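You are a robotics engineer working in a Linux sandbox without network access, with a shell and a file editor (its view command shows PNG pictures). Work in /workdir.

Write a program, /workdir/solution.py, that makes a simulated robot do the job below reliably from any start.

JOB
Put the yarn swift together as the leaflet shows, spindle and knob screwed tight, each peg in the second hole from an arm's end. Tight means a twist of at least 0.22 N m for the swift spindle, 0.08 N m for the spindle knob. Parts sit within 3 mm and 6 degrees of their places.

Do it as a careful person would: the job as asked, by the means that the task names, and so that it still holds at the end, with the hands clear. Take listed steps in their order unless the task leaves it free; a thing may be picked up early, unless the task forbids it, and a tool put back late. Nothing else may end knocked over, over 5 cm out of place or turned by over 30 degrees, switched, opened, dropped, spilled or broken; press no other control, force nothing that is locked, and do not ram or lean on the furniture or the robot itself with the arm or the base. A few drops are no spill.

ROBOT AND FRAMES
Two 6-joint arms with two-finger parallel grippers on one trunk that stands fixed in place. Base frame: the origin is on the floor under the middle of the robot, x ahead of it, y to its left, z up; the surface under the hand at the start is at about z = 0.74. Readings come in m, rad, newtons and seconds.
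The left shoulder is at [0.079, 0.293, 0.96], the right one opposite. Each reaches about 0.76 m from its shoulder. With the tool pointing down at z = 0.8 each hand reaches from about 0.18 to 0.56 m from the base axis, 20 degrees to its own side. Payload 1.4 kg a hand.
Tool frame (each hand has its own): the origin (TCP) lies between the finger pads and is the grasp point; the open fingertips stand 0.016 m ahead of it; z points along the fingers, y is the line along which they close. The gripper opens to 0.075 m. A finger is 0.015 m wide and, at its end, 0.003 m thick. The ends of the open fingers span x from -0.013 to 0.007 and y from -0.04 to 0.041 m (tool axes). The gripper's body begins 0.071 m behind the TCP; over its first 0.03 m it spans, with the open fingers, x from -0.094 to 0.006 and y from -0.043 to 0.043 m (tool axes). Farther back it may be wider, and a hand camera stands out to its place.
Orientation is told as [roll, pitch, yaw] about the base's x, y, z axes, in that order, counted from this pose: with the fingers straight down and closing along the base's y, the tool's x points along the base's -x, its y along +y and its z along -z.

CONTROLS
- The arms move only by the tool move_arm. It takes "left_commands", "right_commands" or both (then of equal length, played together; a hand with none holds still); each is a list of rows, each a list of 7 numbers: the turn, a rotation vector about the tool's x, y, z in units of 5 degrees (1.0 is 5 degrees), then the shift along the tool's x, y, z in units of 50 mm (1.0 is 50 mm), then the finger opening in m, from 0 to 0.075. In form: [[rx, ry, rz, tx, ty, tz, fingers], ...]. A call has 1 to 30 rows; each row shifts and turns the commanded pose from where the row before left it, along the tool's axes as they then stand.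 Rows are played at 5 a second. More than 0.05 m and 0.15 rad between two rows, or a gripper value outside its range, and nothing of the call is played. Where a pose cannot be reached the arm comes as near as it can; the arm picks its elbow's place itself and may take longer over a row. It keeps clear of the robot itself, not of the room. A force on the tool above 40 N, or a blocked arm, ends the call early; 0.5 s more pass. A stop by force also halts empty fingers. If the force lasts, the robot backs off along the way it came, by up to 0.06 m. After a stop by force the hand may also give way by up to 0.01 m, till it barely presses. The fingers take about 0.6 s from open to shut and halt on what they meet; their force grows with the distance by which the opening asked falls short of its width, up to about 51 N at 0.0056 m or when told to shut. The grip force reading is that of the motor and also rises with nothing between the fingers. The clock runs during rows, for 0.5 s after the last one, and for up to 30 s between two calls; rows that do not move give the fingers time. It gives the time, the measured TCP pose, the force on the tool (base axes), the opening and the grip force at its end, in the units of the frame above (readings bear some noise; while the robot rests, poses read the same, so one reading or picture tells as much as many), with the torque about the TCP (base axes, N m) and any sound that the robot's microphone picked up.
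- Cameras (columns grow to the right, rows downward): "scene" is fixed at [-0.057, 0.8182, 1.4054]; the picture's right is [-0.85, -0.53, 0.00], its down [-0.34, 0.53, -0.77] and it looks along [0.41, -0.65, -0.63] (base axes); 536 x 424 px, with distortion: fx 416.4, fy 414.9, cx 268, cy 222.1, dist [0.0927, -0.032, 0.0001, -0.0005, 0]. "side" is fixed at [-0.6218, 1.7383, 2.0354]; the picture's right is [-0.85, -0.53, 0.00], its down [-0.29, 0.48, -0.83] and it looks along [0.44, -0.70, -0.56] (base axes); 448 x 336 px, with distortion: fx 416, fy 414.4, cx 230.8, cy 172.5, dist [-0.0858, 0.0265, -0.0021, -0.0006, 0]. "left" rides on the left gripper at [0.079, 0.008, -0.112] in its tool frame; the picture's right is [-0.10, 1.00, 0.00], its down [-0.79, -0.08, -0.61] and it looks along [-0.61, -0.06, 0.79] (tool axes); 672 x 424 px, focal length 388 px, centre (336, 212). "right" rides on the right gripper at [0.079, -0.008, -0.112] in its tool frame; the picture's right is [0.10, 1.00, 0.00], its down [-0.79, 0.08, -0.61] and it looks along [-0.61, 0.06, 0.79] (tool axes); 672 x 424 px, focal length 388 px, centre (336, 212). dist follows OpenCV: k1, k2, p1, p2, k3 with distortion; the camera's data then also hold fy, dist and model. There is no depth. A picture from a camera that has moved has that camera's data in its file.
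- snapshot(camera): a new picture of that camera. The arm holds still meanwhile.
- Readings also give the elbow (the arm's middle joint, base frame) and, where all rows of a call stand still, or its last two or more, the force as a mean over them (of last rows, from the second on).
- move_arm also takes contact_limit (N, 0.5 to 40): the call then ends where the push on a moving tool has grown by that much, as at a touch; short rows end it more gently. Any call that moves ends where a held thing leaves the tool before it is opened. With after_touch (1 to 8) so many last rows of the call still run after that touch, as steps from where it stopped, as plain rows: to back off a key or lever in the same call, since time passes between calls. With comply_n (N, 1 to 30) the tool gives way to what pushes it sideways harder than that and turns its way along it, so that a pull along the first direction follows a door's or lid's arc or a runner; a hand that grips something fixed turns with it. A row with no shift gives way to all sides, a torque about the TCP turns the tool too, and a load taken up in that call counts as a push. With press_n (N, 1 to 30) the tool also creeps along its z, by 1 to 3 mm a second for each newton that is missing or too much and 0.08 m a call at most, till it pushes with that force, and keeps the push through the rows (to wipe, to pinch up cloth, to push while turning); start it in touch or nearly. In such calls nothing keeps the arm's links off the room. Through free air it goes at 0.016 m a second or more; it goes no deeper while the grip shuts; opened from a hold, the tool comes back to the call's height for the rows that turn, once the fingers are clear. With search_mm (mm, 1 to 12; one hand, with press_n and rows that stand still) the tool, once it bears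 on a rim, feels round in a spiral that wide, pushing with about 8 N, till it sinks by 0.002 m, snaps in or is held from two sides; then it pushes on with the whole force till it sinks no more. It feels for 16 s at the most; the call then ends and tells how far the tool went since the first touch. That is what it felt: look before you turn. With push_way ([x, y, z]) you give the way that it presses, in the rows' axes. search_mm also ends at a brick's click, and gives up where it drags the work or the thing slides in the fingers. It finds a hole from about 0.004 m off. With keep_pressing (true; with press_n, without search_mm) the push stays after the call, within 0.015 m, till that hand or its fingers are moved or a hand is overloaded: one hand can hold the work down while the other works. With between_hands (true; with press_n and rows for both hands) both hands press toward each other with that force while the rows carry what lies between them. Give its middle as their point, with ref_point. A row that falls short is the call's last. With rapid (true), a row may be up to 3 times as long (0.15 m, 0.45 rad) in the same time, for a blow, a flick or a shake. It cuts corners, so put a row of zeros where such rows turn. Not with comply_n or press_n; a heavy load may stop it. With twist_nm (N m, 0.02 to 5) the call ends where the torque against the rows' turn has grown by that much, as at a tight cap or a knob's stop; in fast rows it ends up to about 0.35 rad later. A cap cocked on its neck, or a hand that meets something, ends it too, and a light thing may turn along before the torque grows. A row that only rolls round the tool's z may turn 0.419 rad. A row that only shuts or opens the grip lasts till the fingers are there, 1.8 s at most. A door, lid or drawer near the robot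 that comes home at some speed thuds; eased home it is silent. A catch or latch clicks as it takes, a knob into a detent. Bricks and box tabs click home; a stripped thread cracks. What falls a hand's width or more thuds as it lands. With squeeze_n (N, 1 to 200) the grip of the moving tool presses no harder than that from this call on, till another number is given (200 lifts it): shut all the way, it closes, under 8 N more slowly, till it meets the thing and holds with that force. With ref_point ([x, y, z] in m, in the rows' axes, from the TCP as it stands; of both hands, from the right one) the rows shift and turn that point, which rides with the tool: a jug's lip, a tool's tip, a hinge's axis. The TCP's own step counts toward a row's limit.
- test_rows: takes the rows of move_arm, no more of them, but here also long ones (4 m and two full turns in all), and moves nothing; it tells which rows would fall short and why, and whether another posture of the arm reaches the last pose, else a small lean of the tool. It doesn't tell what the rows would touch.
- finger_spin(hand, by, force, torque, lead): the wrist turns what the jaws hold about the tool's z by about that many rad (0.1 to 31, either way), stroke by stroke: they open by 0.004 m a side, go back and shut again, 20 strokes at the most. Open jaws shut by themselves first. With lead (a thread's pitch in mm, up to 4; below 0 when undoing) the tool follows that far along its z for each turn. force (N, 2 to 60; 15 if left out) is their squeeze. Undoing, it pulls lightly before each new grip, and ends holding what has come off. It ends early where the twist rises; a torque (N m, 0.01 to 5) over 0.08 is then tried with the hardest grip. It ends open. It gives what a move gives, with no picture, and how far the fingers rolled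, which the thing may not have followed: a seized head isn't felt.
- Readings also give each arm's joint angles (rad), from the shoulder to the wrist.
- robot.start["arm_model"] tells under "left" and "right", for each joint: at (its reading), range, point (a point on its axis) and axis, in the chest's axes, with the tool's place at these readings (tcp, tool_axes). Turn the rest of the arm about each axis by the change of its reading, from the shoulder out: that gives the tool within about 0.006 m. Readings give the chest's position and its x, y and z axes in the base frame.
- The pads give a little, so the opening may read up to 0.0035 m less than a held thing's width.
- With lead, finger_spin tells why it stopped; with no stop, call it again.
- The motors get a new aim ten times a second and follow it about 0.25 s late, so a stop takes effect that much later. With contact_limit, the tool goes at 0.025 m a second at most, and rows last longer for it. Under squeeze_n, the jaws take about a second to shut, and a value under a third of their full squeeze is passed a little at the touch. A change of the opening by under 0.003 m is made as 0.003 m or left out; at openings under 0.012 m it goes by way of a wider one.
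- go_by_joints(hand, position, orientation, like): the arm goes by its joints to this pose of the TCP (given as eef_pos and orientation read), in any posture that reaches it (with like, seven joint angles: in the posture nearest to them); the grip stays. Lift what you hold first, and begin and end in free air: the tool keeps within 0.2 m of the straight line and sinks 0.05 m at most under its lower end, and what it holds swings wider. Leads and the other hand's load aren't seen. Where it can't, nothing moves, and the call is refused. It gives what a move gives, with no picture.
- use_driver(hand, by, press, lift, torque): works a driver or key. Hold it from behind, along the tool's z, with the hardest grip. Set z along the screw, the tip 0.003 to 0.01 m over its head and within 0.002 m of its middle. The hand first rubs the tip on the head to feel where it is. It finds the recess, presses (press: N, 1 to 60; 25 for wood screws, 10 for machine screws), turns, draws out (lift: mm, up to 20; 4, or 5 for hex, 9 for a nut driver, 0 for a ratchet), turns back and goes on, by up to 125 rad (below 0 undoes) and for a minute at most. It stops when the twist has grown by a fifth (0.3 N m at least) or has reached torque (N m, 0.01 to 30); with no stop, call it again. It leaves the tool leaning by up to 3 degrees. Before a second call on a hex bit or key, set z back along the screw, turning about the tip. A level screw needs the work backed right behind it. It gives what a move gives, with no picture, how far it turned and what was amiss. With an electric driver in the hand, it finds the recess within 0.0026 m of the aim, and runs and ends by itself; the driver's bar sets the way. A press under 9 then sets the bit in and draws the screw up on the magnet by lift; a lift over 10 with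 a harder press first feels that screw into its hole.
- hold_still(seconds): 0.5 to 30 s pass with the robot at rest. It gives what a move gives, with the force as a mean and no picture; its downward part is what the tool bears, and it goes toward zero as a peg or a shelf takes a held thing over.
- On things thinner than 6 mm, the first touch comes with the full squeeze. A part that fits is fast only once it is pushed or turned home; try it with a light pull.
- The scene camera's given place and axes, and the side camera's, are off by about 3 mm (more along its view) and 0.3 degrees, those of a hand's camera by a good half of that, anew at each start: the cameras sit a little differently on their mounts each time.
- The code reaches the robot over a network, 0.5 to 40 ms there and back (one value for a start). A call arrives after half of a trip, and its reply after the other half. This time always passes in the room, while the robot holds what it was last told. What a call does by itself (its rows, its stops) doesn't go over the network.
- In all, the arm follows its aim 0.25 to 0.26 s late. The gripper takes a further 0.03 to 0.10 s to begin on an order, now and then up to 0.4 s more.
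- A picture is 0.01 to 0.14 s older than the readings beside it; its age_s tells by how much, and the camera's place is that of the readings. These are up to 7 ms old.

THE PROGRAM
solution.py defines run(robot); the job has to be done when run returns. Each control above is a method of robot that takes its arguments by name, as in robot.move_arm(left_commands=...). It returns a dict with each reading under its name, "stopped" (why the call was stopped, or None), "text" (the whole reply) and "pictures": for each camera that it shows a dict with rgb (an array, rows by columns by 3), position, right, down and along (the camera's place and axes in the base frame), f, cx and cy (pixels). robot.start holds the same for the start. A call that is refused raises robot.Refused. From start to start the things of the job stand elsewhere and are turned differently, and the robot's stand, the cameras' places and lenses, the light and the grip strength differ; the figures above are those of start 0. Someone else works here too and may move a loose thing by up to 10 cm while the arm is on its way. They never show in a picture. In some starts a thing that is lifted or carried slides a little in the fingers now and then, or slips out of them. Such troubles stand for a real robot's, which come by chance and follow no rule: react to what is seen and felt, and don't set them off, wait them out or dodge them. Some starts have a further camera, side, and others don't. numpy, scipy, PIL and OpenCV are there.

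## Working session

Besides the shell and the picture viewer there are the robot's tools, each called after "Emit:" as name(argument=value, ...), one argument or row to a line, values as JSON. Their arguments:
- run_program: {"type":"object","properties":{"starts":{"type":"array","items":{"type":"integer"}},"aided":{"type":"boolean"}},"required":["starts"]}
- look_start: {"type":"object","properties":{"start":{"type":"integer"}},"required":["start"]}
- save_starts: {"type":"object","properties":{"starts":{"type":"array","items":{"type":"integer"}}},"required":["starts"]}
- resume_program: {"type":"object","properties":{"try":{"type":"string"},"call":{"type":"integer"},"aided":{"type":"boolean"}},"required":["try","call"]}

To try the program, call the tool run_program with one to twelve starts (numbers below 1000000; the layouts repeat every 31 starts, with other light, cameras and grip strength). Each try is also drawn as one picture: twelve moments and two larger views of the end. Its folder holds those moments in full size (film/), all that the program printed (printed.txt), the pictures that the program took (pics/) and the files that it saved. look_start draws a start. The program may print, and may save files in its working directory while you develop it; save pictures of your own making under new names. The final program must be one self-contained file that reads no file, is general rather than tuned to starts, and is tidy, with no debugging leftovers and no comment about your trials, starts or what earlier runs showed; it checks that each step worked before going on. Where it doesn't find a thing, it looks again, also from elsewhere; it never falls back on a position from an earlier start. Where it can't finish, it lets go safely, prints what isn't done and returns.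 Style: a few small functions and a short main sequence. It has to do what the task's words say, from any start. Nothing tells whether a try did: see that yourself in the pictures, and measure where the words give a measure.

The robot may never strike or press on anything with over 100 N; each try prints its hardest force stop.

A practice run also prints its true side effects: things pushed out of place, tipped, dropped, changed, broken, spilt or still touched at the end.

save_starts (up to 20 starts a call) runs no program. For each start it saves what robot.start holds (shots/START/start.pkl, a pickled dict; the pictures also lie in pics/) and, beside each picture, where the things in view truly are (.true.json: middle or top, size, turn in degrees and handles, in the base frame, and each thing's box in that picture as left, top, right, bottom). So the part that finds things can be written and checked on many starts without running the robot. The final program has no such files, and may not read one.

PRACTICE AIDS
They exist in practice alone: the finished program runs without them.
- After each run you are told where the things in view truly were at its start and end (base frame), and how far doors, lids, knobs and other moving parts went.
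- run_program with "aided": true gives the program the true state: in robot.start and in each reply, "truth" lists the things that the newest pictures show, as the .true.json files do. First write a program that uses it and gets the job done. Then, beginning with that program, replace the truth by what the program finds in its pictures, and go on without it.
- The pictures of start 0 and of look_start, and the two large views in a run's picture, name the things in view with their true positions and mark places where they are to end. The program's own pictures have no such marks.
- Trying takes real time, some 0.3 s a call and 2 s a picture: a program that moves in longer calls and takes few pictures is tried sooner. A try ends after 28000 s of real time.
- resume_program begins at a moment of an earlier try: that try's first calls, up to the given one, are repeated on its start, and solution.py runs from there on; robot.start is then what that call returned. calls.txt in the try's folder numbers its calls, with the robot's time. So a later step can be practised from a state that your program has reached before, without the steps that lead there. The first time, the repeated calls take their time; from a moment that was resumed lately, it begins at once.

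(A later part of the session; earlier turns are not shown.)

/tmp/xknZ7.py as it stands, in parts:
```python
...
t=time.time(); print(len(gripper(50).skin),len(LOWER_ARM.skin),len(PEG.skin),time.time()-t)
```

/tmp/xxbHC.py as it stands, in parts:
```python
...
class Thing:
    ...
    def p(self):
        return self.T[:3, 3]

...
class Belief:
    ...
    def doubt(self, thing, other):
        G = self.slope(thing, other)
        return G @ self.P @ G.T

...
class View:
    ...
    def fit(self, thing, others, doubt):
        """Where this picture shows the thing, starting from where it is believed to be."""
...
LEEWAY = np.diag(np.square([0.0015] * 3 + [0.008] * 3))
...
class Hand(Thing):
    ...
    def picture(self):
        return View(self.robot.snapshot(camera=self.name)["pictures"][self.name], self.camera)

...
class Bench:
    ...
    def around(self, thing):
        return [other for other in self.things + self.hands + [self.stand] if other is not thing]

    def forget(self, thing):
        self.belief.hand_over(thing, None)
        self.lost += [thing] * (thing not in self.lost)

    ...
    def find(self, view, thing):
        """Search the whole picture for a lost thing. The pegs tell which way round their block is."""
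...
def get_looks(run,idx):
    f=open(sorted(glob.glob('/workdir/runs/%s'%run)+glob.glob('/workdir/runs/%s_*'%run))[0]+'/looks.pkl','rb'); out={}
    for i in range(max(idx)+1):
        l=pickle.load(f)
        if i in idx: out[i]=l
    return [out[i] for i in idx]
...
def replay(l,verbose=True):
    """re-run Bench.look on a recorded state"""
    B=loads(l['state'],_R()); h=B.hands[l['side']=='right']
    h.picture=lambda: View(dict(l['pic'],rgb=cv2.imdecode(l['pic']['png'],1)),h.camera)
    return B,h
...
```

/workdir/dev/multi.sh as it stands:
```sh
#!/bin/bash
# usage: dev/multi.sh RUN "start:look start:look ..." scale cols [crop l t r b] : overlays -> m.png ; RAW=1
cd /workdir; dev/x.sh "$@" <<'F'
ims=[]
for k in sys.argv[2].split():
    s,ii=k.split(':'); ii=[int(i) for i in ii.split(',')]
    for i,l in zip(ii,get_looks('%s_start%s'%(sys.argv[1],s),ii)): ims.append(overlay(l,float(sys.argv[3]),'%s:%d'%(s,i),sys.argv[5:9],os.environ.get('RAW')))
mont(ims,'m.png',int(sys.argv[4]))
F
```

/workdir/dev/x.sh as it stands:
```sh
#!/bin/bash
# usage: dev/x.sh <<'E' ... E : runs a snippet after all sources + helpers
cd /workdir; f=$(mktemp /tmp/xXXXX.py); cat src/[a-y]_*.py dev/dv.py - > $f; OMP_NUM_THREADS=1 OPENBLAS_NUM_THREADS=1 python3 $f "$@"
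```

```bash
cd /workdir; cat > dev/tops.py <<'E'
import re,glob,sys
for f in sorted(sum([glob.glob('runs/%s_start*/log.txt'%r) for r in sys.argv[1:]],[])):
    cur=None
    for l in open(f):
        m=re.match(r'>> fit peg (\w+) (\S+) (.*)',l)
        if m: cur=dict(f=f[5:-8].replace('_start',':'),hand=m[1],pitch=float(m[2]),q=m[3],tops=[],pk=[])
        elif cur:
            if l.startswith('>>   top'): cur['tops'].append([float(x) for x in re.findall(r'-?\d+\.\d*',l)])
            elif l.startswith('>> peck'): cur['pk'].append([float(x) for x in re.findall(r'-?\d+\.\d*',l)][2:5])
            elif ' left off' in l or l.startswith('TROUBLE'):
                if len(cur['tops'])>=3: print(cur['f'],cur['hand'],cur['pitch'],' left off' in l,'top z',[round(t[2]) for t in cur['tops']],'v',[round(t[1]) for t in cur['pk']])
                cur=None
E
python3 dev/tops.py 034 035 041 | cut -c1-200
```

```text
034:312 left 0.6 True top z [8, 10, 9, 10, 10, 12, 11, 11, 11, 11, 12] v [-2, -2, -1, 0, 1, -2, 1, -1, -1, 1, 0, 0]
034:321 right 0.17 True top z [15, 17, 16, 13, 12] v [0, 1, 1, 0, 0, 0]
034:322 right 0.33 True top z [9, 8, 7] v [1, 1, 1, 0]
034:322 right 0.9 True top z [-5, -4, 2, 2, 1, 1, 0] v [2, -2, -3, 5, 0, -2, -1, 2]
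034:324 right 0.15 False top z [7, 8, 2, 8, 6, -4, 12, 9, 9, 10, 9, 8, 9, 8] v [-2, -1, 0, 1, -1, 0, -1, 1, -1, 1, 0, -1, 0, 0]
034:324 right 0.22 False top z [4, 7, 6, 6, 6, 7, 7, 4, 6, 5, 5, 4, 1, 1] v [0, 1, -1, 0, 1, -1, -1, 1, -1, 0, -2, 4, 0, 2]
034:324 right 0.29 True top z [13, 16, 10, 13] v [1, -1, 0, 0, 2]
034:324 right 0.31 True top z [12, 8, 9, 6, 10, 5, 7] v [-2, 0, 1, 0, 1, 0, 1, 2]
034:326 right 0.62 True top z [3, 2, 3, 1] v [2, 2, 3, 0, -2]
035:355 right 0.14 False top z [13, 14, 14, 15, 6, 17, 14, 16, 15, 18, 17, 6, 18, 14] v [1, -1, -1, 1, -1, -1, 0, -1, 1, 0, 0, 1, 1, -1]
035:355 right 0.21 True top z [3, 0, 7, 8, 7] v [0, 1, 2, -2, 0, 0]
035:362 right 0.77 True top z [12, 6, 9] v [2, 3, 0, 0]
035:370 right 0.33 True top z [12, 15, 14, 12] v [3, 1, 2, 0, 0]
035:371 right 0.62 False top z [6, 5, 7, 9, 3, 12, 1, 2, 1, 2, 1, 5, 4, 1] v [0, -1, 0, -2, 1, -1, -2, 3, 0, 0, -2, -1, 1, -1]
035:371 right 0.84 False top z [1, 1, 1, 7, 12, -1] v [0, -1, 0, 4, 1, 2]
035:371 right 0.81 False top z [3, 5, 4, 2, 2, -4] v [1, 1, -1, -1, -2, 0, 0]
035:371 right 0.65 False top z [6, 0, 9, 1, 2, 1, 1, 2, -2, 1, 1, -2, 1, -1] v [1, -1, -1, -1, 2, 2, 0, 2, -1, 0, 0, -3, 2, 0]
035:371 right 0.87 False top z [2, 0, 0, -2, 9, 4, 7, 8, -1, -2, 2, 1] v [0, 0, 1, 0, 0, 1, 2, 0, -2, -2, -1, 0]
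041:376 right 0.92 False top z [4, 1, 1, 0, 0, 0, 2, 0, 1, 0, 1, 1, 1, 1] v [3, 3, 4, 5, 5, 5, 3, 3, 3, 3, 3, 4, 2, 3]
041:376 right 0.9 False top z [4, 5, 2, 2, 2, 4, 5, 3, 4, 4, 4, 2, 3, 3] v [6, 5, 3, 4, 2, 4, 4, 4, 4, 3, 2, 2, 4, 4]
041:376 right 0.91 False top z [3, 4, 5, 3, 3, 4, 6, 2, 4, 4, 4, 3, 4, 5] v [4, 4, 4, 3, 3, 3, 3, 3, 1, 2, 3, 3, 4, 2]
041:378 right 0.62 True top z [2, 2, 2] v [3, 2, 1, -1]
041:380 right 0.6 True top z [4, 3, 3] v [0, 2, 2, -1]
041:386 right 0.61 True top z [8, 7, 5, 6, 4, 8, 6, 9, 4, 6, 3] v [0, -1, -2, 0, -1, 0, 0, -1, 0, 0, -1, 2]
041:399 left 0.59 False top z [10, 9, 10, 11, 10, 12, 11, 12, 11, 11, 12, 10, 12, 11] v [0, -1, -1, 0, 0, -2, 0, 0, 0, -1, -2, 0, 0, 0]
041:399 left 0.6 True top z [14, 4, 6] v [0, -1, 0, -1]
041:399 right 0.92 True top z [2, 2, 1, 1] v [1, 0, 2, 0, -1]
```

```bash
cd /workdir; sed -n 466,492p runs/041_start376/log.txt | cut -c1-200; dev/multi.sh 041 "376:78,79,80,81,85,99" 0.8 3 >/dev/null; cat src/g_bench.py | sed -n 1,254p
```

```text
PLAN upper arm 1.4 left [0.   0.3  0.04 0.03 0.  ]
   #276 372.3s l 12r  [0.3188, -0.1364, 0.8162] F [1.5, -2.2, -0.1] M [0.01, 0.05, -0.01] g 0.0517 0 
 look 75 left Uarm! block(-0,-3,2|0.2) peg peg peg. peg. Uarm!
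TROUBLE mount the upper arm is not where it was
== checkpoint trouble_277 call 277 t 372
   #278 373.9s l 1r  [0.3177, -0.1342, 0.8147] F [0.7, -1.7, -0.3] M [0.01, 0.01, -0.01] g 0.0656 0 
   #279 375.2s l 4r  [0.3165, -0.1305, 0.8491] F [-0.9, -0.2, -0.3] M [-0.02, -0.01, -0.02] g 0.0656 0 
   #280 377.4s l 7r  [0.2701, -0.0137, 0.9207] F [-0.9, -0.2, 0.0] M [-0.01, -0.01, -0.01] g 0.0746 0 
 look 76 left Uarm(2,1,-0|0.4) block knob peg peg peg.
PLAN upper arm 2.2 left [ 0.    0.3  -0.04  0.03  0.  ]
   #282 379.7s l 6r  [0.3099, -0.0473, 0.8146] F [-0.9, 0.4, 0.8] M [0.02, -0.01, 0.02] g 0.0517 0 
 look 77 left Uarm block peg peg.
   #284 380.9s l 2r  [0.3097, -0.0517, 0.7895] F [-1.2, 1.7, 1.2] M [0.07, -0.02, 0.0] g 0.0517 0 
   #285 381.6s l 1r  [0.3096, -0.0565, 0.7913] F [-2.2, 0.8, 0.8] M [0.04, -0.01, 0.06] g 0.0517 0 
   #286 382.5s l 2r  [0.3104, -0.0589, 0.7719] F [-0.5, -0.8, 0.8] M [0.04, 0.0, 0.0] g 0.0517 0 
 look 78 left Uarm(-2,-0,0|0.1) block peg peg.
   #288 383.6s l 1r  [0.3077, -0.0564, 0.7616] F [-0.4, -1.0, -0.8] M [0.03, 0.02, -0.01] g 0.0517 0 
   #289 384.8s l 1r  [0.3071, -0.0558, 0.7603] F [-0.1, 1.1, 2.5] M [-0.04, 0.05, -0.05] g 0.0317 53 
   #290 386.1s l 4r  [0.2994, -0.047, 0.7829] F [0.8, -1.0, -1.9] M [0.1, 0.01, -0.01] g 0.0317 53 
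 look 79 left Uarm block(0,-1,1|0.1) peg peg peg.
>> fit upper arm left 0.29 [0.38 0.53 1.76 0.72 1.84 1.09]
   #292 393.2s l 30r  [0.3682, 0.1611, 0.9015] F [-2.0, 0.2, -0.2] M [-0.06, 0.12, 0.02] g 0.0317 52 
   #293 394.7s l 5r  [0.4008, 0.1744, 0.8604] F [0.8, -1.4, -0.3] M [-0.05, 0.11, 0.0] g 0.0317 53 
 look 80 left Larm(0,2,-0|1.5) Ufoot Lfoot Uarm! spindle. ring. Uarm!
>> regain upper arm 0.23 (np.float64(0.44), 125, [-0.0, -0.0, 0.0, 0.002, -0.001, -0.0])
   #295 398.6s l 3r  [0.4209, 0.1612, 0.8514] F [-0.4, 0.9, -0.2] M [-0.06, 0.05, 0.0] g 0.0317 53 
 look 81 left Larm(-0,0,-1|0.5) Ufoot(0,-1,-0|0.3) Lfoot. spindle. Uarm! ring. Uarm!


# ---------------------------------------------------------------- the bench: what is on it, and keeping track of that

class Kind(NamedTuple):
    """A kind of thing, and the patch of colour by which it is found."""
    shape: Shape
    colour: int
    patch: tuple  # its length and width
    rests: tuple  # the poses in which the thing may be, with the patch's middle over the origin


def flat(height):
    return pose(Z * (TABLE + height))


def on_side(height, shift=0.0):
    return pose((shift, 0, TABLE + height), rot(Y * np.pi / 2))


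KINDS = {"leaflet": Kind(LEAFLET, WHITE, (0.02, 0.42), [pose((-0.01, 0, TABLE))]),
         "block": Kind(BLOCK, WOOD, (0.19, 0.11), [flat(0.015)]),
         "lower arm": Kind(ANY_ARM, WOOD, (0.4, 0.032), [flat(0.008)]),
         "upper arm": Kind(ANY_ARM, WOOD, (0.4, 0.032), [flat(0.008)]),
         "lower foot": Kind(ANY_FOOT, WOOD, (0.28, 0.044), [flat(0.012)]),
         "upper foot": Kind(ANY_FOOT, WOOD, (0.28, 0.044), [flat(0.012)]),
         "knob": Kind(KNOB, RED, (0.028, 0.028), [flat(0.0115)]),
         "ring": Kind(RING, WHITE, (0.024, 0.024), [flat(0.005)]),
         "spindle": Kind(SPINDLE, BROWN, (0.03, 0.03), [flat(0.055), on_side(0.017, 0.009)]),
         "peg": Kind(PEG, BROWN, (0.09, 0.012), [on_side(0.0078)])}
TURNS_TO_TRY = {"peg": (0, np.pi), "block": (0, np.pi), "lower foot": (0, np.pi / 2)}
PEG_HOLES = [pose((x, y, 0.05)) for x in (0.015, 0.07) for y in (-0.028, 0.028)]

# How things tend to move on their carriers: on the table, in the fingers, on their seats, and the arms on the ring.
SLIDE = np.array([0.001, 0.001, 0.0001, 0.001, 0.001, 0.01])
SLIP = np.array([0.001, 0.0001, 0.001, 0.004, 0.02, 0.002])
RATTLE = np.array([0.0002, 0.0002, 0.0005, 0.004, 0.004, 0.002])
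SPIN = np.array([0.0001, 0.0001, 0.0002, 0.006, 0.006, 0.02])
ROCK = np.array([0, 0, 0, 0.02, 0.02, 0])


def play(thing):
    if thing.carrier is None:
        return SLIDE * [1, 1, 1, 1, 1, 4 if lies(thing) else 1]
    return SLIP if isinstance(thing.carrier, Hand) else SPIN if thing.name == "lower arm" else RATTLE


def is_bar(thing):
    return thing.shape.radius > 0.12


def lies(thing):
    return abs(thing.T[2, 2]) < 0.6


def patches(plan, size):
    """The likeliest few places and yaws of a patch of that size, in a plan that is 1 on its colour and -1 on the table."""
    yaws = np.arange(-18, 18) * np.pi / 36 if size[0] != size[1] else [0]
    span = np.arange(-(n := int(max(size) / 2 / STEP) + 9), n + 1) * STEP
    x, y = np.meshgrid(span, span, indexing="ij")
    scores = []
    for c, s in zip(np.cos(yaws), np.sin(yaws)):
        beyond = np.maximum(np.abs(c * x + s * y) - size[0] / 2, np.abs(c * y - s * x) - size[1] / 2)
        inside, around = (cv2.filter2D(plan, -1, part / part.sum(), borderType=cv2.BORDER_CONSTANT)
                          for part in (beyond < 0, np.abs(beyond - 0.018) < 0.007))
        scores.append((inside > 0.35) * (inside - around))
    best, which = np.max(scores, 0), np.argmax(scores, 0)
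    for _ in range(3):
        cell = np.unravel_index(best.argmax(), best.shape)
        if best[cell] > 0.6:
            yield pose((*PLAN[cell], 0), rot(Z * yaws[which[cell]]))
        best[np.linalg.norm(PLAN - PLAN[cell], axis=2) < 0.02 + max(size) / 4] = 0


def levelled(T, rest):
    """The pose nearest to T in which a thing rests like that."""
    axis = 2 if abs(rest[2, 2]) < 0.6 else 0
    return pose((*T[:2, 3], rest[2, 3]), rot(Z * heading(T[:3, axis])) @ rest[:3, :3])


def propped(T, shape, eye):
    """Poses in which a bar that looks as if it lay flat at T may lie partly on something else."""
    ends = apply(T, np.outer((-1, 1), X) * shape.radius)
    for rises, roll in (((5, 5), 0.2), ((5, 5), -0.2), ((0, 28), 0), ((28, 0), 0), ((0, 55), 0), ((55, 0), 0), ((20, 20), 0)):
        a, b = ends + (eye - ends) * np.array(rises)[:, None] / 1000 / (eye - ends)[:, 2:]
        along, across = unit(b - a), unit(np.cross(Z, b - a))
        yield pose((a + b) / 2, rot(along * roll) @ np.column_stack([along, across, np.cross(along, across)]))


class Bench:
    """The hands, the things on the table, and what the cameras have told about them."""

    def __init__(self, robot):
        self.robot, self.belief, self.view = robot, Belief(), None
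        self.hands = [Hand(robot, side, self.belief) for side in ("left", "right")]
        self.parts = {name: self.belief.enter(Thing(name, kind.shape), SLIDE) for name, kind in KINDS.items() if name != "peg"}
        self.pegs = [self.belief.enter(Thing("peg", PEG, hole, self.parts["block"]), 3 * RATTLE) for hole in PEG_HOLES]
        self.stand, self.lost = Thing("stand", STAND), list(self.parts.values())
        self.table, self.site, self.missed = np.zeros(PLAN.shape[:2], np.uint8), None, None
        self.scene = Thing("camera", local=stated_pose(robot.start["pictures"]["scene"]))
        self.belief.enter(self.scene, [0.004] * 3 + [0.005] * 3)
        for hand in self.hands:
            view = View(robot.start["pictures"][hand.name], hand.camera)
            self.sight(view, Thing("fingers", finger_outline(hand.sign), carrier=hand), [])

    @property
    def things(self):
        """All things whose place is known."""
        return [thing for thing in [*self.parts.values(), *self.pegs] if thing.chain[-1] not in self.lost]

    def around(self, thing):
        return [other for other in self.things + self.hands + [self.stand] if other is not thing]

    def forget(self, thing):
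        self.belief.hand_over(thing, None)
        self.lost += [thing] * (thing not in self.lost)

    def shake(self, thing, size):
        """The thing, or whatever it stands on, may have moved."""
        for link in thing.chain:
            if link.name in KINDS:
                self.belief.loosen(link, play(link) * size)

    def sight(self, view, thing, others):
        """Fit the thing to the picture. True if it is seen, False if it is not where it should be, None if hidden."""
        found = view.fit(thing, others, 2 * self.belief.doubt(thing, view.camera) + LEEWAY)
        if found is None:
            return None
        if found.quality < 0.8:
            known = self.belief.P.copy()
            self.shake(thing, 3)
            again = view.fit(thing, others, 2 * self.belief.doubt(thing, view.camera) + LEEWAY)
            found, self.belief.P = again if again and again.quality > found.quality + 0.1 else found, known
        for size in (0.5, 1, 2, 4, 0) if found.quality > 0.55 + min(12 * norm(found.T[:3, 3] - thing.p), 0.25) else ():
            if self.belief.surprise(thing, view.camera, found.T, found.information) < 12:
                self.belief.observe(thing, view.camera, found.T, found.information)
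                return True
            self.belief.loosen(view.camera.carrier, WOBBLE * min(size, 1))
            self.shake(thing, size)
        return False

    def align(self, view):
        """While an arm's error is still large, lay the edges of all things together on its picture."""
        middle = Thing("middle", local=pose(apply(view.camera.T, 0.35 * Z)))
        for _ in range(2):
            doubt, edges = self.belief.doubt(middle, view.camera), []
            for thing in self.things:
                edges.append(view.edges(thing, self.around(thing)))
                edges[-1][0][:, :3] = apply(thing.T, edges[-1][0][:, :3]) - middle.p
            if np.trace(doubt[:3, :3]) > 0.012 ** 2 and sum(len(rows) for rows, _, _ in edges) > 80:
                step = view.search(middle, [np.concatenate(part) for part in zip(*edges)], doubt)
                self.belief.observe(middle, view.camera, moved(middle.T, step[:3], step[3:]), 4 * np.linalg.inv(doubt))

    def follow(self, view, arm):
        """The mounted arms spin freely: try this one at every turn."""
        lower = self.parts["lower arm"]
        start, best = lower.local, (0.75, None)
        for turn in np.arange(-7, 8) * (0.11 if self.parts["upper arm"].carrier is lower else 0.21):
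            lower.local = moved(start, turn=Z * turn)
            doubt = 2 * self.belief.doubt(arm, view.camera) + LEEWAY + np.diag([0] * 5 + [0.003])
            found = view.fit(arm, self.around(arm), doubt)
            if found and found.count > 60 and found.quality > best[0]:
                best = (found.quality, moved(lower.local, turn=Z * gap(arm.T, found.T)[5]))
        lower.local = start if best[1] is None else best[1]
        self.belief.loosen(lower, SPIN)

    def regain(self, hand, trials, edges):
        """The held thing may have moved between the pads: try it at these poses there, and keep one that fits far better."""
        thing, start, fits = hand.held, hand.held.local, []
        doubt = LEEWAY + both(hand.T) @ np.diag((2 * SLIP) ** 2) @ both(hand.T).T
        for thing.local in [*trials, start]:
            fits.append(self.view.fit(thing, self.around(thing), doubt))
        best = max([found for found in fits if found and found.count > edges], key=lambda found: found.quality, default=None)
        P('>> regain', thing.name, fits[-1] and round(fits[-1].quality, 2), best and (round(best.quality, 2), best.count, gap(thing.T, best.T).round(3).tolist()))  #D
        if best and best.quality > max(fits[-1].quality + 0.35 if fits[-1] else 0, 0.65):
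            self.belief.put(thing, inv(hand.T) @ best.T, SLIP, hand)

    def look(self, hand):
        """Take a picture with this hand, and fit all known things to it."""
        self.view = view = hand.picture()
        lower, seen = self.parts["lower arm"], {}
        if hand.held:
            self.belief.loosen(hand.held, SLIP * 0.3)
        if lower.carrier is self.parts["spindle"]:
            self.belief.loosen(lower, SPIN * 0.5)
        if not hand.aligned:
            self.align(view)
        shown = {thing: len(view.edges(thing, [hand])[0]) for thing in self.things if thing.name != "leaflet"}
        for again in (False, True):
            for thing in sorted(shown, key=shown.get, reverse=True):
                if shown[thing] and seen.get(thing, False) is False:
                    if again and shown[thing] > 100 and is_bar(thing) and self.parts["spindle"] in thing.chain:
                        self.follow(view, thing)
                    seen[thing] = self.sight(view, thing, self.around(thing))
        hand.aligned |= sum(map(bool, seen.values())) > 1
        return seen

    def candidates(self, view, colours, thing):
        """Poses at which the picture has the thing's colour and no known thing accounts for it; each with its rest, if any."""
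        kind, fallen = KINDS[thing.name], is_bar(thing) and thing.p[2] and view.camera is not self.scene
        image = colours[..., kind.colour] - colours[..., BLUE]
        for other in self.things:
            for _, corners in other.shape.hulls if KINDS[other.name].colour == kind.colour else ():
                pixels = view.project(apply(other.T, corners)).clip(-999, 1999).astype(np.int32)
                cv2.fillConvexPoly(image, cv2.convexHull(pixels), 0)
        if thing.name in ("peg", "spindle") and thing.p[2] and not lies(thing):
            yield thing.T, pose(Z * thing.p[2])
        for rest in kind.rests:
            turns = TURNS_TO_TRY.get(thing.name, [0] if rest[2, 2] > 0.6 else np.arange(12) * np.pi / 6)
            for place, turn in itertools.product(patches(view.from_above(image, rest[2, 3]), kind.patch), turns):
                yield place @ pose(R=rot(Z * turn)) @ rest, rest
                if fallen and not turn:
                    yield from ((T, None) for T in propped(place @ rest, thing.shape, view.camera.p))

    def find(self, view, thing):
        """Search the whole picture for a lost thing. The pegs tell which way round their block is."""
        colours, last, best = view.colours(), thing.local, (0.7, None)
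        self.table |= view.from_above(colours[..., BLUE], TABLE) > 0.9
        riders = [other for other in [*self.parts.values(), *self.pegs] if thing in other.chain[1:]]
        for thing.local, rest in self.candidates(view, colours, thing):
            spread = np.diag([0.007, 0.007, 0.001] + ([0.15] * 3 if lies(thing) else [0.005, 0.005, 0.04]))
            if rest is None:
                spread = np.diag([0.01, 0.007, 0.005, 0.1, 0.04, 0.04]) @ both(thing.T).T
            level = np.diag([0, 0, 1, 1, 1, 0])
            doubt = level @ self.belief.doubt(Thing("place", local=thing.T), view.camera) @ level + spread.T @ spread
            found = view.fit(thing, self.around(thing) + riders, doubt)
            if found and found.count > 20 and found.quality > 0.7 and eigh(found.information[:2, :2])[0][0] > 0.005 ** -2:
                score, lowest = found.quality, apply(found.T, thing.shape.skin)[:, 2].min()
                if rest is None:
                    score -= 0.08 + 15 * min(abs(lowest - TABLE), 0.006)
                if riders and thing.name == "block":
                    pegs = [apply(found.T @ peg.local, Z * z) for peg in riders for z in (-0.02, 0, 0.02)]
                    score += sample(colours[..., BROWN], view.project(np.array(pegs))).mean()
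                elif riders:
                    score += abs(found.T[:3, 0] @ last[:3, 0]) / 2
                P('      cand', thing.name, rest is None, round(found.quality, 2), found.count, found.T[:3, 3].round(3).tolist(), np.degrees(found.T[2, :2]).round(1))  #D
                best = max(best, (score, found, rest, spread), key=lambda entry: entry[0])
        thing.local = last
        if best[1]:
            _, found, rest, spread = best
            self.belief.put(thing, found.T if rest is None else levelled(found.T, rest), spread * [10, 10, 0.3, 1, 1, 5])
            self.belief.observe(thing, view.camera, found.T, found.information)
            self.lost.remove(thing)

    def search(self):
        """Search the last picture for whatever is lost."""
        for thing in list(self.lost):
            self.find(self.view, thing)

    def on_table(self, poses, points):
        """For each pose, whether all these points are over what was seen of the table's top."""
        top = cv2.morphologyEx(np.pad(self.table, 30), cv2.MORPH_CLOSE, np.ones((45, 45), np.uint8))[30:-30, 30:-30]
        cells = np.round((spread_out(poses, points)[..., :2] - PLAN[0, 0]) / STEP).astype(int).clip(0, np.array(top.shape) - 1)
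        return top[cells[..., 0], cells[..., 1]].all(1)
```

View /workdir/m.png

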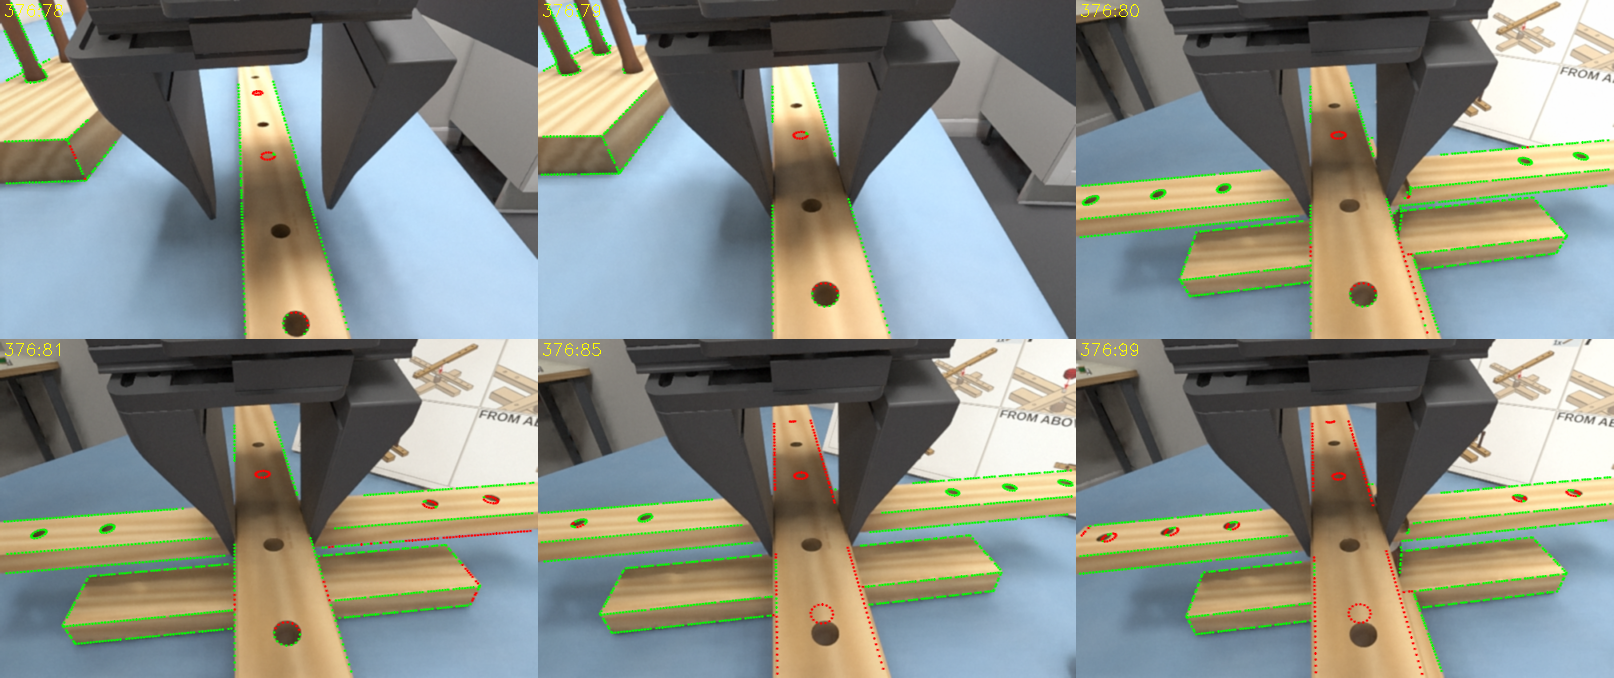

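```bash
cd /workdir; dev/x.sh <<'E' 2>&1 | tail -20
P=print
for l in get_looks('041_start376',[75,76,77,78,79]):
    B,h=replay(l)
    t=B.parts['upper arm']
    v=h.picture(); B.view=v
    f=v.fit(t,B.around(t),2*B.belief.doubt(t,v.camera)+LEEWAY)
    print(f and (round(f.quality,2),f.count,round(f.met,2)), t.p.round(3))
    if t.carrier is None:
        B.forget(t); B.find(v,t); print('  found',t not in B.lost,t.p.round(3))
E
grep -n ">> fit peg\|TROUBLE" runs/041_start399/log.txt; grep -n "TROUBLE" runs/041_start386/log.txt
```

```text
(np.float64(0.62), 267, np.float64(0.7)) [ 0.31 -0.1   0.75]
      cand upper arm False 0.89 287 [0.317, -0.136, 0.748] [0.  0.1]
      cand upper arm True 0.99 221 [0.319, -0.137, 0.746] [0.5 8.7]
      cand upper arm True 0.92 271 [0.318, -0.137, 0.746] [0.4 2.8]
      cand upper arm True 0.99 219 [0.318, -0.136, 0.747] [0.6 7.9]
      cand upper arm True 1.0 218 [0.318, -0.136, 0.747] [0.2 8.3]
      cand upper arm True 1.0 217 [0.318, -0.135, 0.749] [0.1 8.9]
  found True [ 0.32 -0.14  0.75]
(np.float64(0.59), 205, np.float64(0.83)) [ 0.31 -0.1   0.75]
      cand upper arm False 0.86 216 [0.32, -0.176, 0.748] [0.1 0. ]
      cand upper arm True 1.0 218 [0.315, -0.138, 0.747] [0.1 4.6]
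      cand upper arm True 1.0 214 [0.315, -0.136, 0.748] [0.1 0.9]
      cand upper arm True 0.81 221 [0.32, -0.176, 0.748] [-0.   2.3]
  found True [ 0.32 -0.14  0.75]
(np.float64(0.58), 181, np.float64(0.82)) [ 0.31 -0.1   0.75]
      cand upper arm True 0.87 191 [0.314, -0.139, 0.748] [0.1 4.8]
      cand upper arm True 0.91 186 [0.313, -0.14, 0.748] [ 0.3 -5. ]
      cand upper arm True 0.93 185 [0.313, -0.138, 0.749] [0.2 2.9]
  found True [ 0.31 -0.14  0.75]
(np.float64(0.64), 125, np.float64(0.83)) [ 0.3  -0.09  0.77]
662:>> fit peg right 0.6 [1.08 0.66 1.47 0.42 1.72 0.2 ]
693:>> fit peg left 0.59 [-0.33  0.49  1.71  0.67  1.06 -1.06]
810:TROUBLE set_peg the peg does not go in
814:>> fit peg left 0.6 [0.21 0.46 1.8  0.31 1.63 0.05]
871:>> fit peg left 0.73 [-0.03  0.49  1.74  0.78  2.3   1.36]
908:>> fit peg right 0.92 [ 1.25  0.98  1.09  0.14  1.58 -0.04]
93:TROUBLE lay_foot the lower arm has slipped
99:TROUBLE lay_foot the lower arm has slipped
143:TROUBLE mount the left arm was stopped: stopped in row 6 (left hand): the held thing left the tool; the commanded pose is now the measured one
```

```bash
cd /workdir; cat > dev/blind.py <<'E'
import re,glob,sys
ab={'upper arm':'Uarm','lower arm':'Larm','upper foot':'Ufoot','lower foot':'Lfoot'}
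for f in sorted(sum([glob.glob('runs/%s_start*/log.txt'%r) for r in sys.argv[1:]],[])):
    cur=None
    for l in open(f):
        m=re.match(r'>> fit (.*) (left|right) (\S+) ',l)
        if m: cur=dict(f=f[5:-8].replace('_start',':'),name=m[1],pitch=m[3],s='')
        elif cur:
            if l.startswith(' look'):
                w=l.split()[3:]; n=ab.get(cur['name'],cur['name'])
                cur['s']+='!' if w.count(n+'!')>=2 else '.'
            elif l.startswith('>> regain'): cur['s']+='r'
            elif ' left off' in l or l.startswith('TROUBLE'):
                if '!' in cur['s']: print(cur['f'],cur['name'],cur['pitch'],' left off' in l,cur['s'][:90])
                cur=None
E
python3 dev/blind.py 034 035 036 037 038 039 040 041
```

```text
034:310 lower arm 0.14 True .!......
034:312 peg 0.3 True ....!.
034:312 peg 0.6 True ............................!.
034:324 peg 0.15 False ........!!.....!!!!!!!!!!!!!!!!!!!!
034:324 peg 0.22 False !!!!!!!!!!!!!!!!!!!!!!!!!!!!!!!!
034:324 peg 0.29 True !!!!..........
034:326 peg 0.62 True ....!!!!!!!!!.
035:346 spindle 0.15 False !
035:346 spindle 0.16 False !r!r!r!!!r!!r!r!!!!!r!r!!!!!!!!!!!.!!!r!r.!...!!!!.!..!r.!!!!!!!!......!!!
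035:355 peg 0.14 False ............!!!r!!r..!.!!!!.!.!!!r!r!r!!!r
035:355 peg 0.21 True !r!r.!..!.!!!..........
035:360 peg 0.29 True ....!.
035:363 upper foot 0.52 False .....!......
035:371 peg 0.62 False .......!r!!r!!r!!r.....!......!r..!r..
035:371 peg 0.84 False !r!r..!!!!!!!!!!..........
035:371 peg 0.81 False !r....!r.!r!!!!!!!!!!!!!!!!!!!!
035:371 peg 0.65 False .....!!!r..................!!...
035:371 peg 0.87 False .....!.!!!!!!.!!................!
035:371 peg 0.75 False !r!r..
035:371 peg -1.13 False !
039:367 upper foot 0.3 False ......!..
041:376 upper arm 0.29 False !r!r!r!!!!!!!!!!!!!!!!!r!r!!!!!!!!!!!!!!r!r!!!!!!!!!!!!!r!r!!!!!!!!!!!!.
041:378 peg 0.29 True ......!!.
041:386 peg 0.58 True ......!..
041:387 peg 0.3 True ......!.
041:389 peg 0.3 True ....!...
041:399 peg 0.59 False ...!r!!r!!r!!r!!r!!r!!r!!r!!r!!r!!r!!r!!r!!r
041:399 peg 0.6 True !r!r!!!r!!r.....
```

```bash
cd /workdir; sed -n 680,730p runs/041_start399/log.txt | cut -c1-170 | grep -v "^   #"; sed -n 811,858p runs/041_start399/log.txt | cut -c1-170 | grep -v "^   #"
```

```text
PLAN peg 1.8 left [5.5  0.6  0.   0.01 0.  ]
 look 116 left block(0,1,-0|0.1) peg peg peg
 look 117 left block peg peg peg
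 look 118 left block peg peg peg.
>> fit peg left 0.59 [-0.33  0.49  1.71  0.67  1.06 -1.06]
 look 119 left Uarm(-0,-1,-0|1.7) Larm(-0,-0,0|1.0) Ufoot Lfoot spindle block(0,0,-1|0.1) ring. knob peg peg peg
 look 120 left Uarm Larm Ufoot Lfoot spindle block knob ring. peg peg peg
>> peck peg [0. 0.] [-1.7 -0.4 -6.2] [0.1 0.1 0.1]
 look 121 left Uarm(1,-1,-0|4.2) Larm(-1,0,0|1.0) Ufoot Lfoot spindle block ring. knob peg peg peg
>>   then [-1.3  0.8  3.9]
 look 122 left Uarm! Larm Ufoot Lfoot. spindle block ring. knob peg! peg peg Uarm(0,-0,-0|0.7) peg!
>> regain peg 0.23 None
>>   top [ 7.  -1.  10.4]
>> peck peg [0. 0.] [-0.1 -1.  -8.8] [ 0.2  0.2 -0.2]
 look 123 left Uarm(1,-1,-0|4.0) Larm Lfoot Ufoot spindle block knob ring. peg! peg peg peg!
>>   then [ 0.3 -0.1  1.1]
 look 124 left Uarm(1,-0,-0|0.9) Larm Ufoot Lfoot spindle block ring. knob peg! peg peg peg!
>> regain peg 0.22 None
>>   top [ 2.9 -1.3  8.9]
>> peck peg [0. 0.] [-2.4 -1.  -9.5] [ 0.1 -0.1 -0.1]
 look 125 left Uarm(1,-0,-0|4.0) Larm Lfoot(-0,1,-0|0.1) Ufoot spindle block knob ring. peg! peg peg peg!
>>   then [-1.  -0.3  0.1]
 look 126 left Uarm(1,-1,0|0.6) Larm Ufoot Lfoot spindle block knob ring. peg! peg peg peg!
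>> regain peg 0.24 None
>>   top [ 0.1 -1.1 10. ]
>> peck peg [0.2 0. ] [-1.4  0.1 -9.3] [ 0.1 -0.1  0.1]
 look 127 left Uarm(1,0,-1|3.8) Larm Lfoot(-1,1,-0|0.2) Ufoot spindle block knob ring. peg! peg peg peg!
>>   then [-0.1  0.4 -0. ]
 look 128 left Uarm(1,-0,-0|0.7) Larm Ufoot Lfoot spindle block knob ring. peg! peg peg peg!
>> regain peg 0.17 None
>>   top [ 1.3 -0.1 10.9]
== checkpoint trouble_493 call 493 t 694
>> peg 0.9 0
>> fit peg left 0.6 [0.21 0.46 1.8  0.31 1.63 0.05]
 look 149 left Larm(-0,-1,-1|0.5) peg! peg!
>> regain peg 0.11 None
 look 150 left Larm peg! peg!
>> regain peg 0.19 None
>> peck peg [0. 0.] [ -3.   -0.5 -10.7] [-0.  -0.5 -0.3]
 look 151 left Larm(-0,1,-0|3.9) peg! Ufoot. peg!
>>   then [-1.9 -0.1 -1.9]
 look 152 left Larm(0,1,0|0.6) peg! peg!
>> home [-0.2 -1.2 -2. ] -14.0 -2.0
 look 153 left Larm(-1,-1,-0|3.2) peg! peg!
>> regain peg 0.21 None
>>   top [-4.2 -1.  14. ]
>> peck peg [0. 0.] [ 2.2 -1.2 -3.1] [-0.2  0.5 -0.1]
 look 154 left Larm(0,1,0|1.0) peg! peg!
>>   then [ 2.  -2.9 -1.2]
 look 155 left Larm(-1,0,0|1.1) peg! peg!
>> regain peg 0.21 None
>>   top [-1.8 -2.1  4.4]
>> peck peg [0. 0.] [-1.5 -0.4 -9.7] [ 0.  -0.5  0. ]
 look 156 left Larm(-0,0,0|4.2) peg(-3,1,-0|0.8)
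>>   then [-4.4 -0.4  0.1]
 look 157 left Larm(-0,-0,0|1.1) peg
>>   top [-6.9  0.6  5.5]
>> peck peg [0. 0.] [  1.2  -1.4 -10.6] [ 0.2  0.1 -0.2]
 look 158 left Larm(0,0,-1|2.2) peg
>>   then [ 1.4 -0.1 -4.8]
 look 159 left Larm(1,-0,0|0.9) peg
>> home [  0.8   0.3 -13.9] -14.0 -13.9
 look 160 left peg(-0,4,3|2.6) Larm
>> peg left off [0.  0.2 0.1] tilt [-0.3 -0.2]  true [0.523, 0.213, 0.857] y-57 est-true [ 5.9 -4.9 -0.4]
== checkpoint step11 call 519 t 728
```

```bash
cd /workdir; dev/multi.sh 041 "399:120,121,122,123,150,157" 1.3 3 150 100 550 424 >/dev/null
```

```text
(no output)
```

View /workdir/m.png

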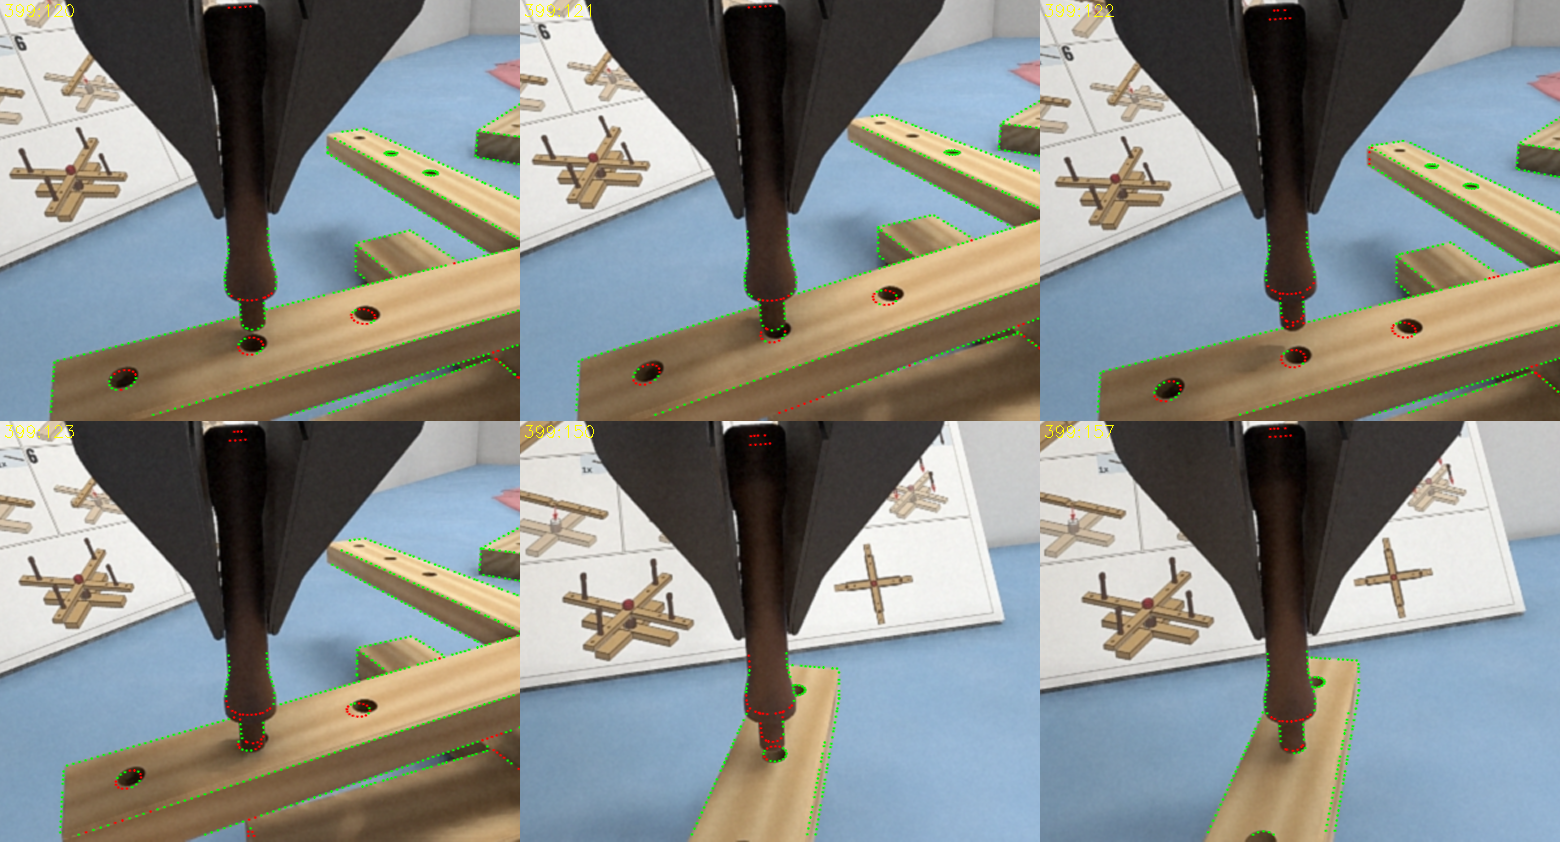

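```bash
cd /workdir; sed -n 60,207p src/e_vision.py
```

```text
        white = ramp(r - b, 0.08, 0.16) * (1 - warm) * ramp(r, 0.1, 0.25)
        return np.dstack([table, light, dark, red, white])

    def from_above(self, image, z):
        """The image laid on the level plane at that height, cell by cell."""
        pixels = self.project(np.dstack([PLAN, np.full(PLAN.shape[:2], z)]))
        return sample(image, pixels) * self.shows(pixels)

    def hidden(self, points, thing, margin):
        """Which of the points lie behind the thing, grown by a margin."""
        back = inv(thing.T)
        eye = apply(back, self.camera.p)
        rays = apply(back, points) - eye
        behind = np.zeros(len(points), bool)
        near = np.flatnonzero(np.linalg.norm(np.cross(unit(rays), eye), axis=1) < thing.shape.radius + 0.003)
        for planes, _ in thing.shape.hulls if len(near) else []:
            rate = rays[near] @ planes[:, :3].T
            cut = (margin - planes[:, :3] @ eye - planes[:, 3]) / np.where(np.abs(rate) < 1e-12, 1e-12, rate)
            enter, leave = np.where(rate < 0, cut, 0).max(1), np.where(rate >= 0, cut, 1).min(1)
            behind[near] |= (enter > 0) & (enter < np.minimum(leave, 1 - (8 * margin + 0.001 if margin > 0 else 0)))
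        return behind

    def edges(self, thing, others, spacing=4.0):
        """The edges of the thing that this picture should show: their rows, outward normals, and which are outline."""
        rows, T = thing.shape.edges, thing.T
        sight = unit(apply(inv(T), self.camera.p) - rows[:, :3])
        facing = np.c_[(sight * rows[:, 6:9]).sum(1), (sight * rows[:, 9:12]).sum(1)]
        hole = rows[:, 12] == HOLE
        outline = ((facing[:, 0] > 0) != (facing[:, 1] > 0)) & ~hole
        keep = outline | ((rows[:, 12] == SHARP) & (facing.min(1) > 0.1)) | (hole & (facing[:, 0] > 0.3))
        rows, outline, hole, sight = rows[keep], outline[keep], hole[keep], sight[keep]
        corner = rows[:, 6:9] + rows[:, 9:12]
        rim = unit(np.cross(sight, rows[:, 3:6]))
        rim = np.where(outline[:, None], rim * np.sign((rim * corner).sum(1, keepdims=True)), unit(corner))
        corners = apply(T, rows[:, :3])
        rows[:, :3] += rows[:, 14:15] * (rim - corner)
        points = apply(T, rows[:, :3])
        pixels = self.project(points)
        along = self.project(points + rows[:, 3:6] @ T[:3, :3].T * rows[:, 13:14]) - pixels
        normals = unit(along) @ [[0, 1], [-1, 0]]
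        outward = np.where(hole[:, None], rows[:, 9:12], corner) @ T[:3, :3].T
        normals *= np.where(((self.project(points + outward * 1e-3) - pixels) * normals).sum(1) < 0, -1, 1)[:, None]
        shown = self.shows(pixels)
        run = np.cumsum(np.linalg.norm(along, axis=1) * shown * np.where(hole, 2, 1)) // spacing
        keep = np.flatnonzero(shown & (np.diff(run, prepend=-1) > 0))
        for other in [thing] + others:
            if len(keep):
                keep = keep[~self.hidden(corners[keep], other, -0.0003 if other is thing else other.shape.margin)]
        return rows[keep], normals[keep], outline[keep]

    def probe(self, pixels, normals, outline, holes, reach):
        """How far along its normal each model edge is from the likeliest edge in the picture, and how strong that is."""
        steps = np.arange(-reach - 3, reach + 4)
        line = pixels[:, None] + normals[:, None] * steps[:, None]
        side = (normals @ [[0, 1], [-1, 0]])[:, None] * np.where(holes, 0.5, 1.3)[:, None, None]
        rgb = sum(sample(self.rgb, line + side * k) for k in (-1, 0, 1)) / 3
        slope = (rgb[:, 4:-2] - rgb[:, 2:-4]) / 2
        to_table = np.clip((warmth(rgb[:, :-6]) - warmth(rgb[:, 6:])) / 0.2, 0, 1)
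        strength = np.sqrt((slope ** 2).mean(2))
        bluer = np.maximum(slope[..., 2] - slope[..., 0], 0)
        strength = np.where(outline[:, None], 0.5 * strength + to_table * bluer, strength)
        strength = np.where(holes[:, None], np.maximum(slope[..., :2].mean(2), 0), strength)
        middle = strength[:, 1:-1]
        peaks = np.where((middle >= strength[:, :-2]) & (middle > strength[:, 2:]), middle, 0)
        best = (np.minimum(peaks, 40) * np.exp(-1.2 * (steps[4:-4] / reach) ** 2)).argmax(1)
        i = np.arange(len(best))
        low, top, high = strength[i, best], strength[i, best + 1], strength[i, best + 2]
        offset = steps[4:-4][best] + np.clip(0.5 * (high - low) / np.maximum(2 * top - low - high, 1e-6), -0.5, 0.5)
        return offset, np.clip((peaks[i, best] * np.sqrt(100 / np.clip(rgb.mean((1, 2)), 30, 100)) - 2) / 8, 0, 1)

    def flow(self, thing, rows):
        """The pixels of these edge points, and how they move as the thing shifts and turns."""
        points = apply(thing.T, rows[:, :3])
        pixels = self.project(points)
        shift = np.stack([(self.project(points + axis * 1e-5) - pixels) / 1e-5 for axis in np.eye(3)], 2)
        return pixels, np.concatenate([shift, np.cross((points - thing.p)[:, None], shift)], 2)

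    def search(self, thing, edges, doubt):
        """The step, within the doubt, that lays the thing's edges best on those of the picture."""
        rows, normals, outline = edges
        pixels, flow = self.flow(thing, rows)
        root = np.linalg.cholesky(doubt + 1e-12 * np.eye(6))
        J = np.einsum("pi,pik->pk", normals, flow) @ root
        worth = np.sqrt(np.einsum("pi,ij,pj->p", J, np.linalg.inv(J.T @ J + 50 * np.eye(6)), J))
        picked = np.searchsorted(np.cumsum(worth) / worth.sum(), (np.arange(120) + 0.5) / 120)
        pixels, flow, normals, outline, holes = (part[picked] for part in (pixels, flow, normals, outline, rows[:, 12] == HOLE))
        _, sizes, ways = np.linalg.svd((flow @ root).reshape(-1, 6) / np.sqrt(len(picked)), full_matrices=False)
        counts = np.round(np.minimum(3 * sizes[:4] / 2.5, [14, 12, 5, 2])).astype(int)
        if counts[0] < 2:
            return np.zeros(6)
        grid = np.array(list(itertools.product(*[np.linspace(-3, 3, 2 * n + 1) if n > 1 else [0] for n in counts])))
        grid = grid[np.linalg.norm(grid, axis=1) < 3.3]
        steps = grid @ ways[:4] @ root.T
        places = pixels + np.einsum("pik,sk->spi", flow, steps)
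        inside, outside = sample(self.soft, places - 2.5 * normals), sample(self.soft, places + 2.5 * normals)
        contrast = np.where(holes, (outside - inside).mean(2), np.abs(inside - outside).mean(2))
        score = 0.6 * np.clip(contrast / 40, 0, 1) + outline * np.clip((warmth(inside) - warmth(outside)) / 0.25, 0, 1)
        return steps[(score.mean(1) - 0.01 * (grid ** 2).sum(1)).argmax()]

    def fit(self, thing, others, doubt):
        """Where this picture shows the thing, starting from where it is believed to be."""
        trial = Thing(thing.name, thing.shape, thing.T)
        edges = self.edges(trial, others)
        if len(edges[0]) < 12:
            return None
        total = self.search(trial, edges, doubt)
        range_error = np.r_[thing.p - self.camera.p, 0, 0, 0] * 0.0007 / thing.shape.radius
        model_error = MODEL_ERROR + np.outer(range_error, range_error)
        for reach in (8, 6, 4, 3, 3):
            trial.local = moved(thing.T, total[:3], total[3:])
            rows, normals, outline = self.edges(trial, others)
            if len(rows) < 12:
                return None
            pixels, flow = self.flow(trial, rows)
            coarse = np.hypot(1, rows[:, 15:] * self.f[0] / norm(trial.p - self.camera.p) / 1.2)
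            J = np.einsum("pi,pik->pk", normals / coarse, flow)
            offset, weight = self.probe(pixels, normals * coarse, outline, rows[:, 12] == HOLE, reach)
            step = np.zeros(6)
            for scale in np.array([0.6, 0.4, 0.25, 0.2]) * reach:
                w = weight / (1 + ((offset - J @ step) / scale) ** 2) ** 2 / 1.5 ** 2
                information = J.T @ (J * w[:, None])
                cap = np.linalg.inv(np.eye(6) + information @ model_error)
                pull = cap @ (J.T @ (w * offset) + information @ total)
                information = cap @ information
                step = doubt @ np.linalg.solve(np.eye(6) + information @ doubt, pull) - total
            total = total + step
        met = (np.abs(offset - J @ step) < 1.5) & (weight > 0.25)
        known = 4 * np.linalg.inv(doubt + LEEWAY)
        weakest = eigh(J[met].T @ J[met] + known, J.T @ J + known, eigvals_only=True)[0]
        share = np.average(met, weights=1 + 2 * (outline | (rows[:, 12] == HOLE)))
        return Sighting(moved(thing.T, total[:3], total[3:]), information, share, weakest, len(met))


class Sighting(NamedTuple):
    """A fitted pose, with the share of the edges that were met: in all, and in the least supported direction."""
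    T: np.ndarray
    information: np.ndarray
    met: float
    weakest: float
    count: int

    @property
    def quality(self):
        return self.met + 0.5 * min(self.weakest, 0.6) - 0.3


MODEL_ERROR = np.diag(np.square([0.00015] * 3 + [0.001] * 3))
LEEWAY = np.diag(np.square([0.0015] * 3 + [0.008] * 3))
```

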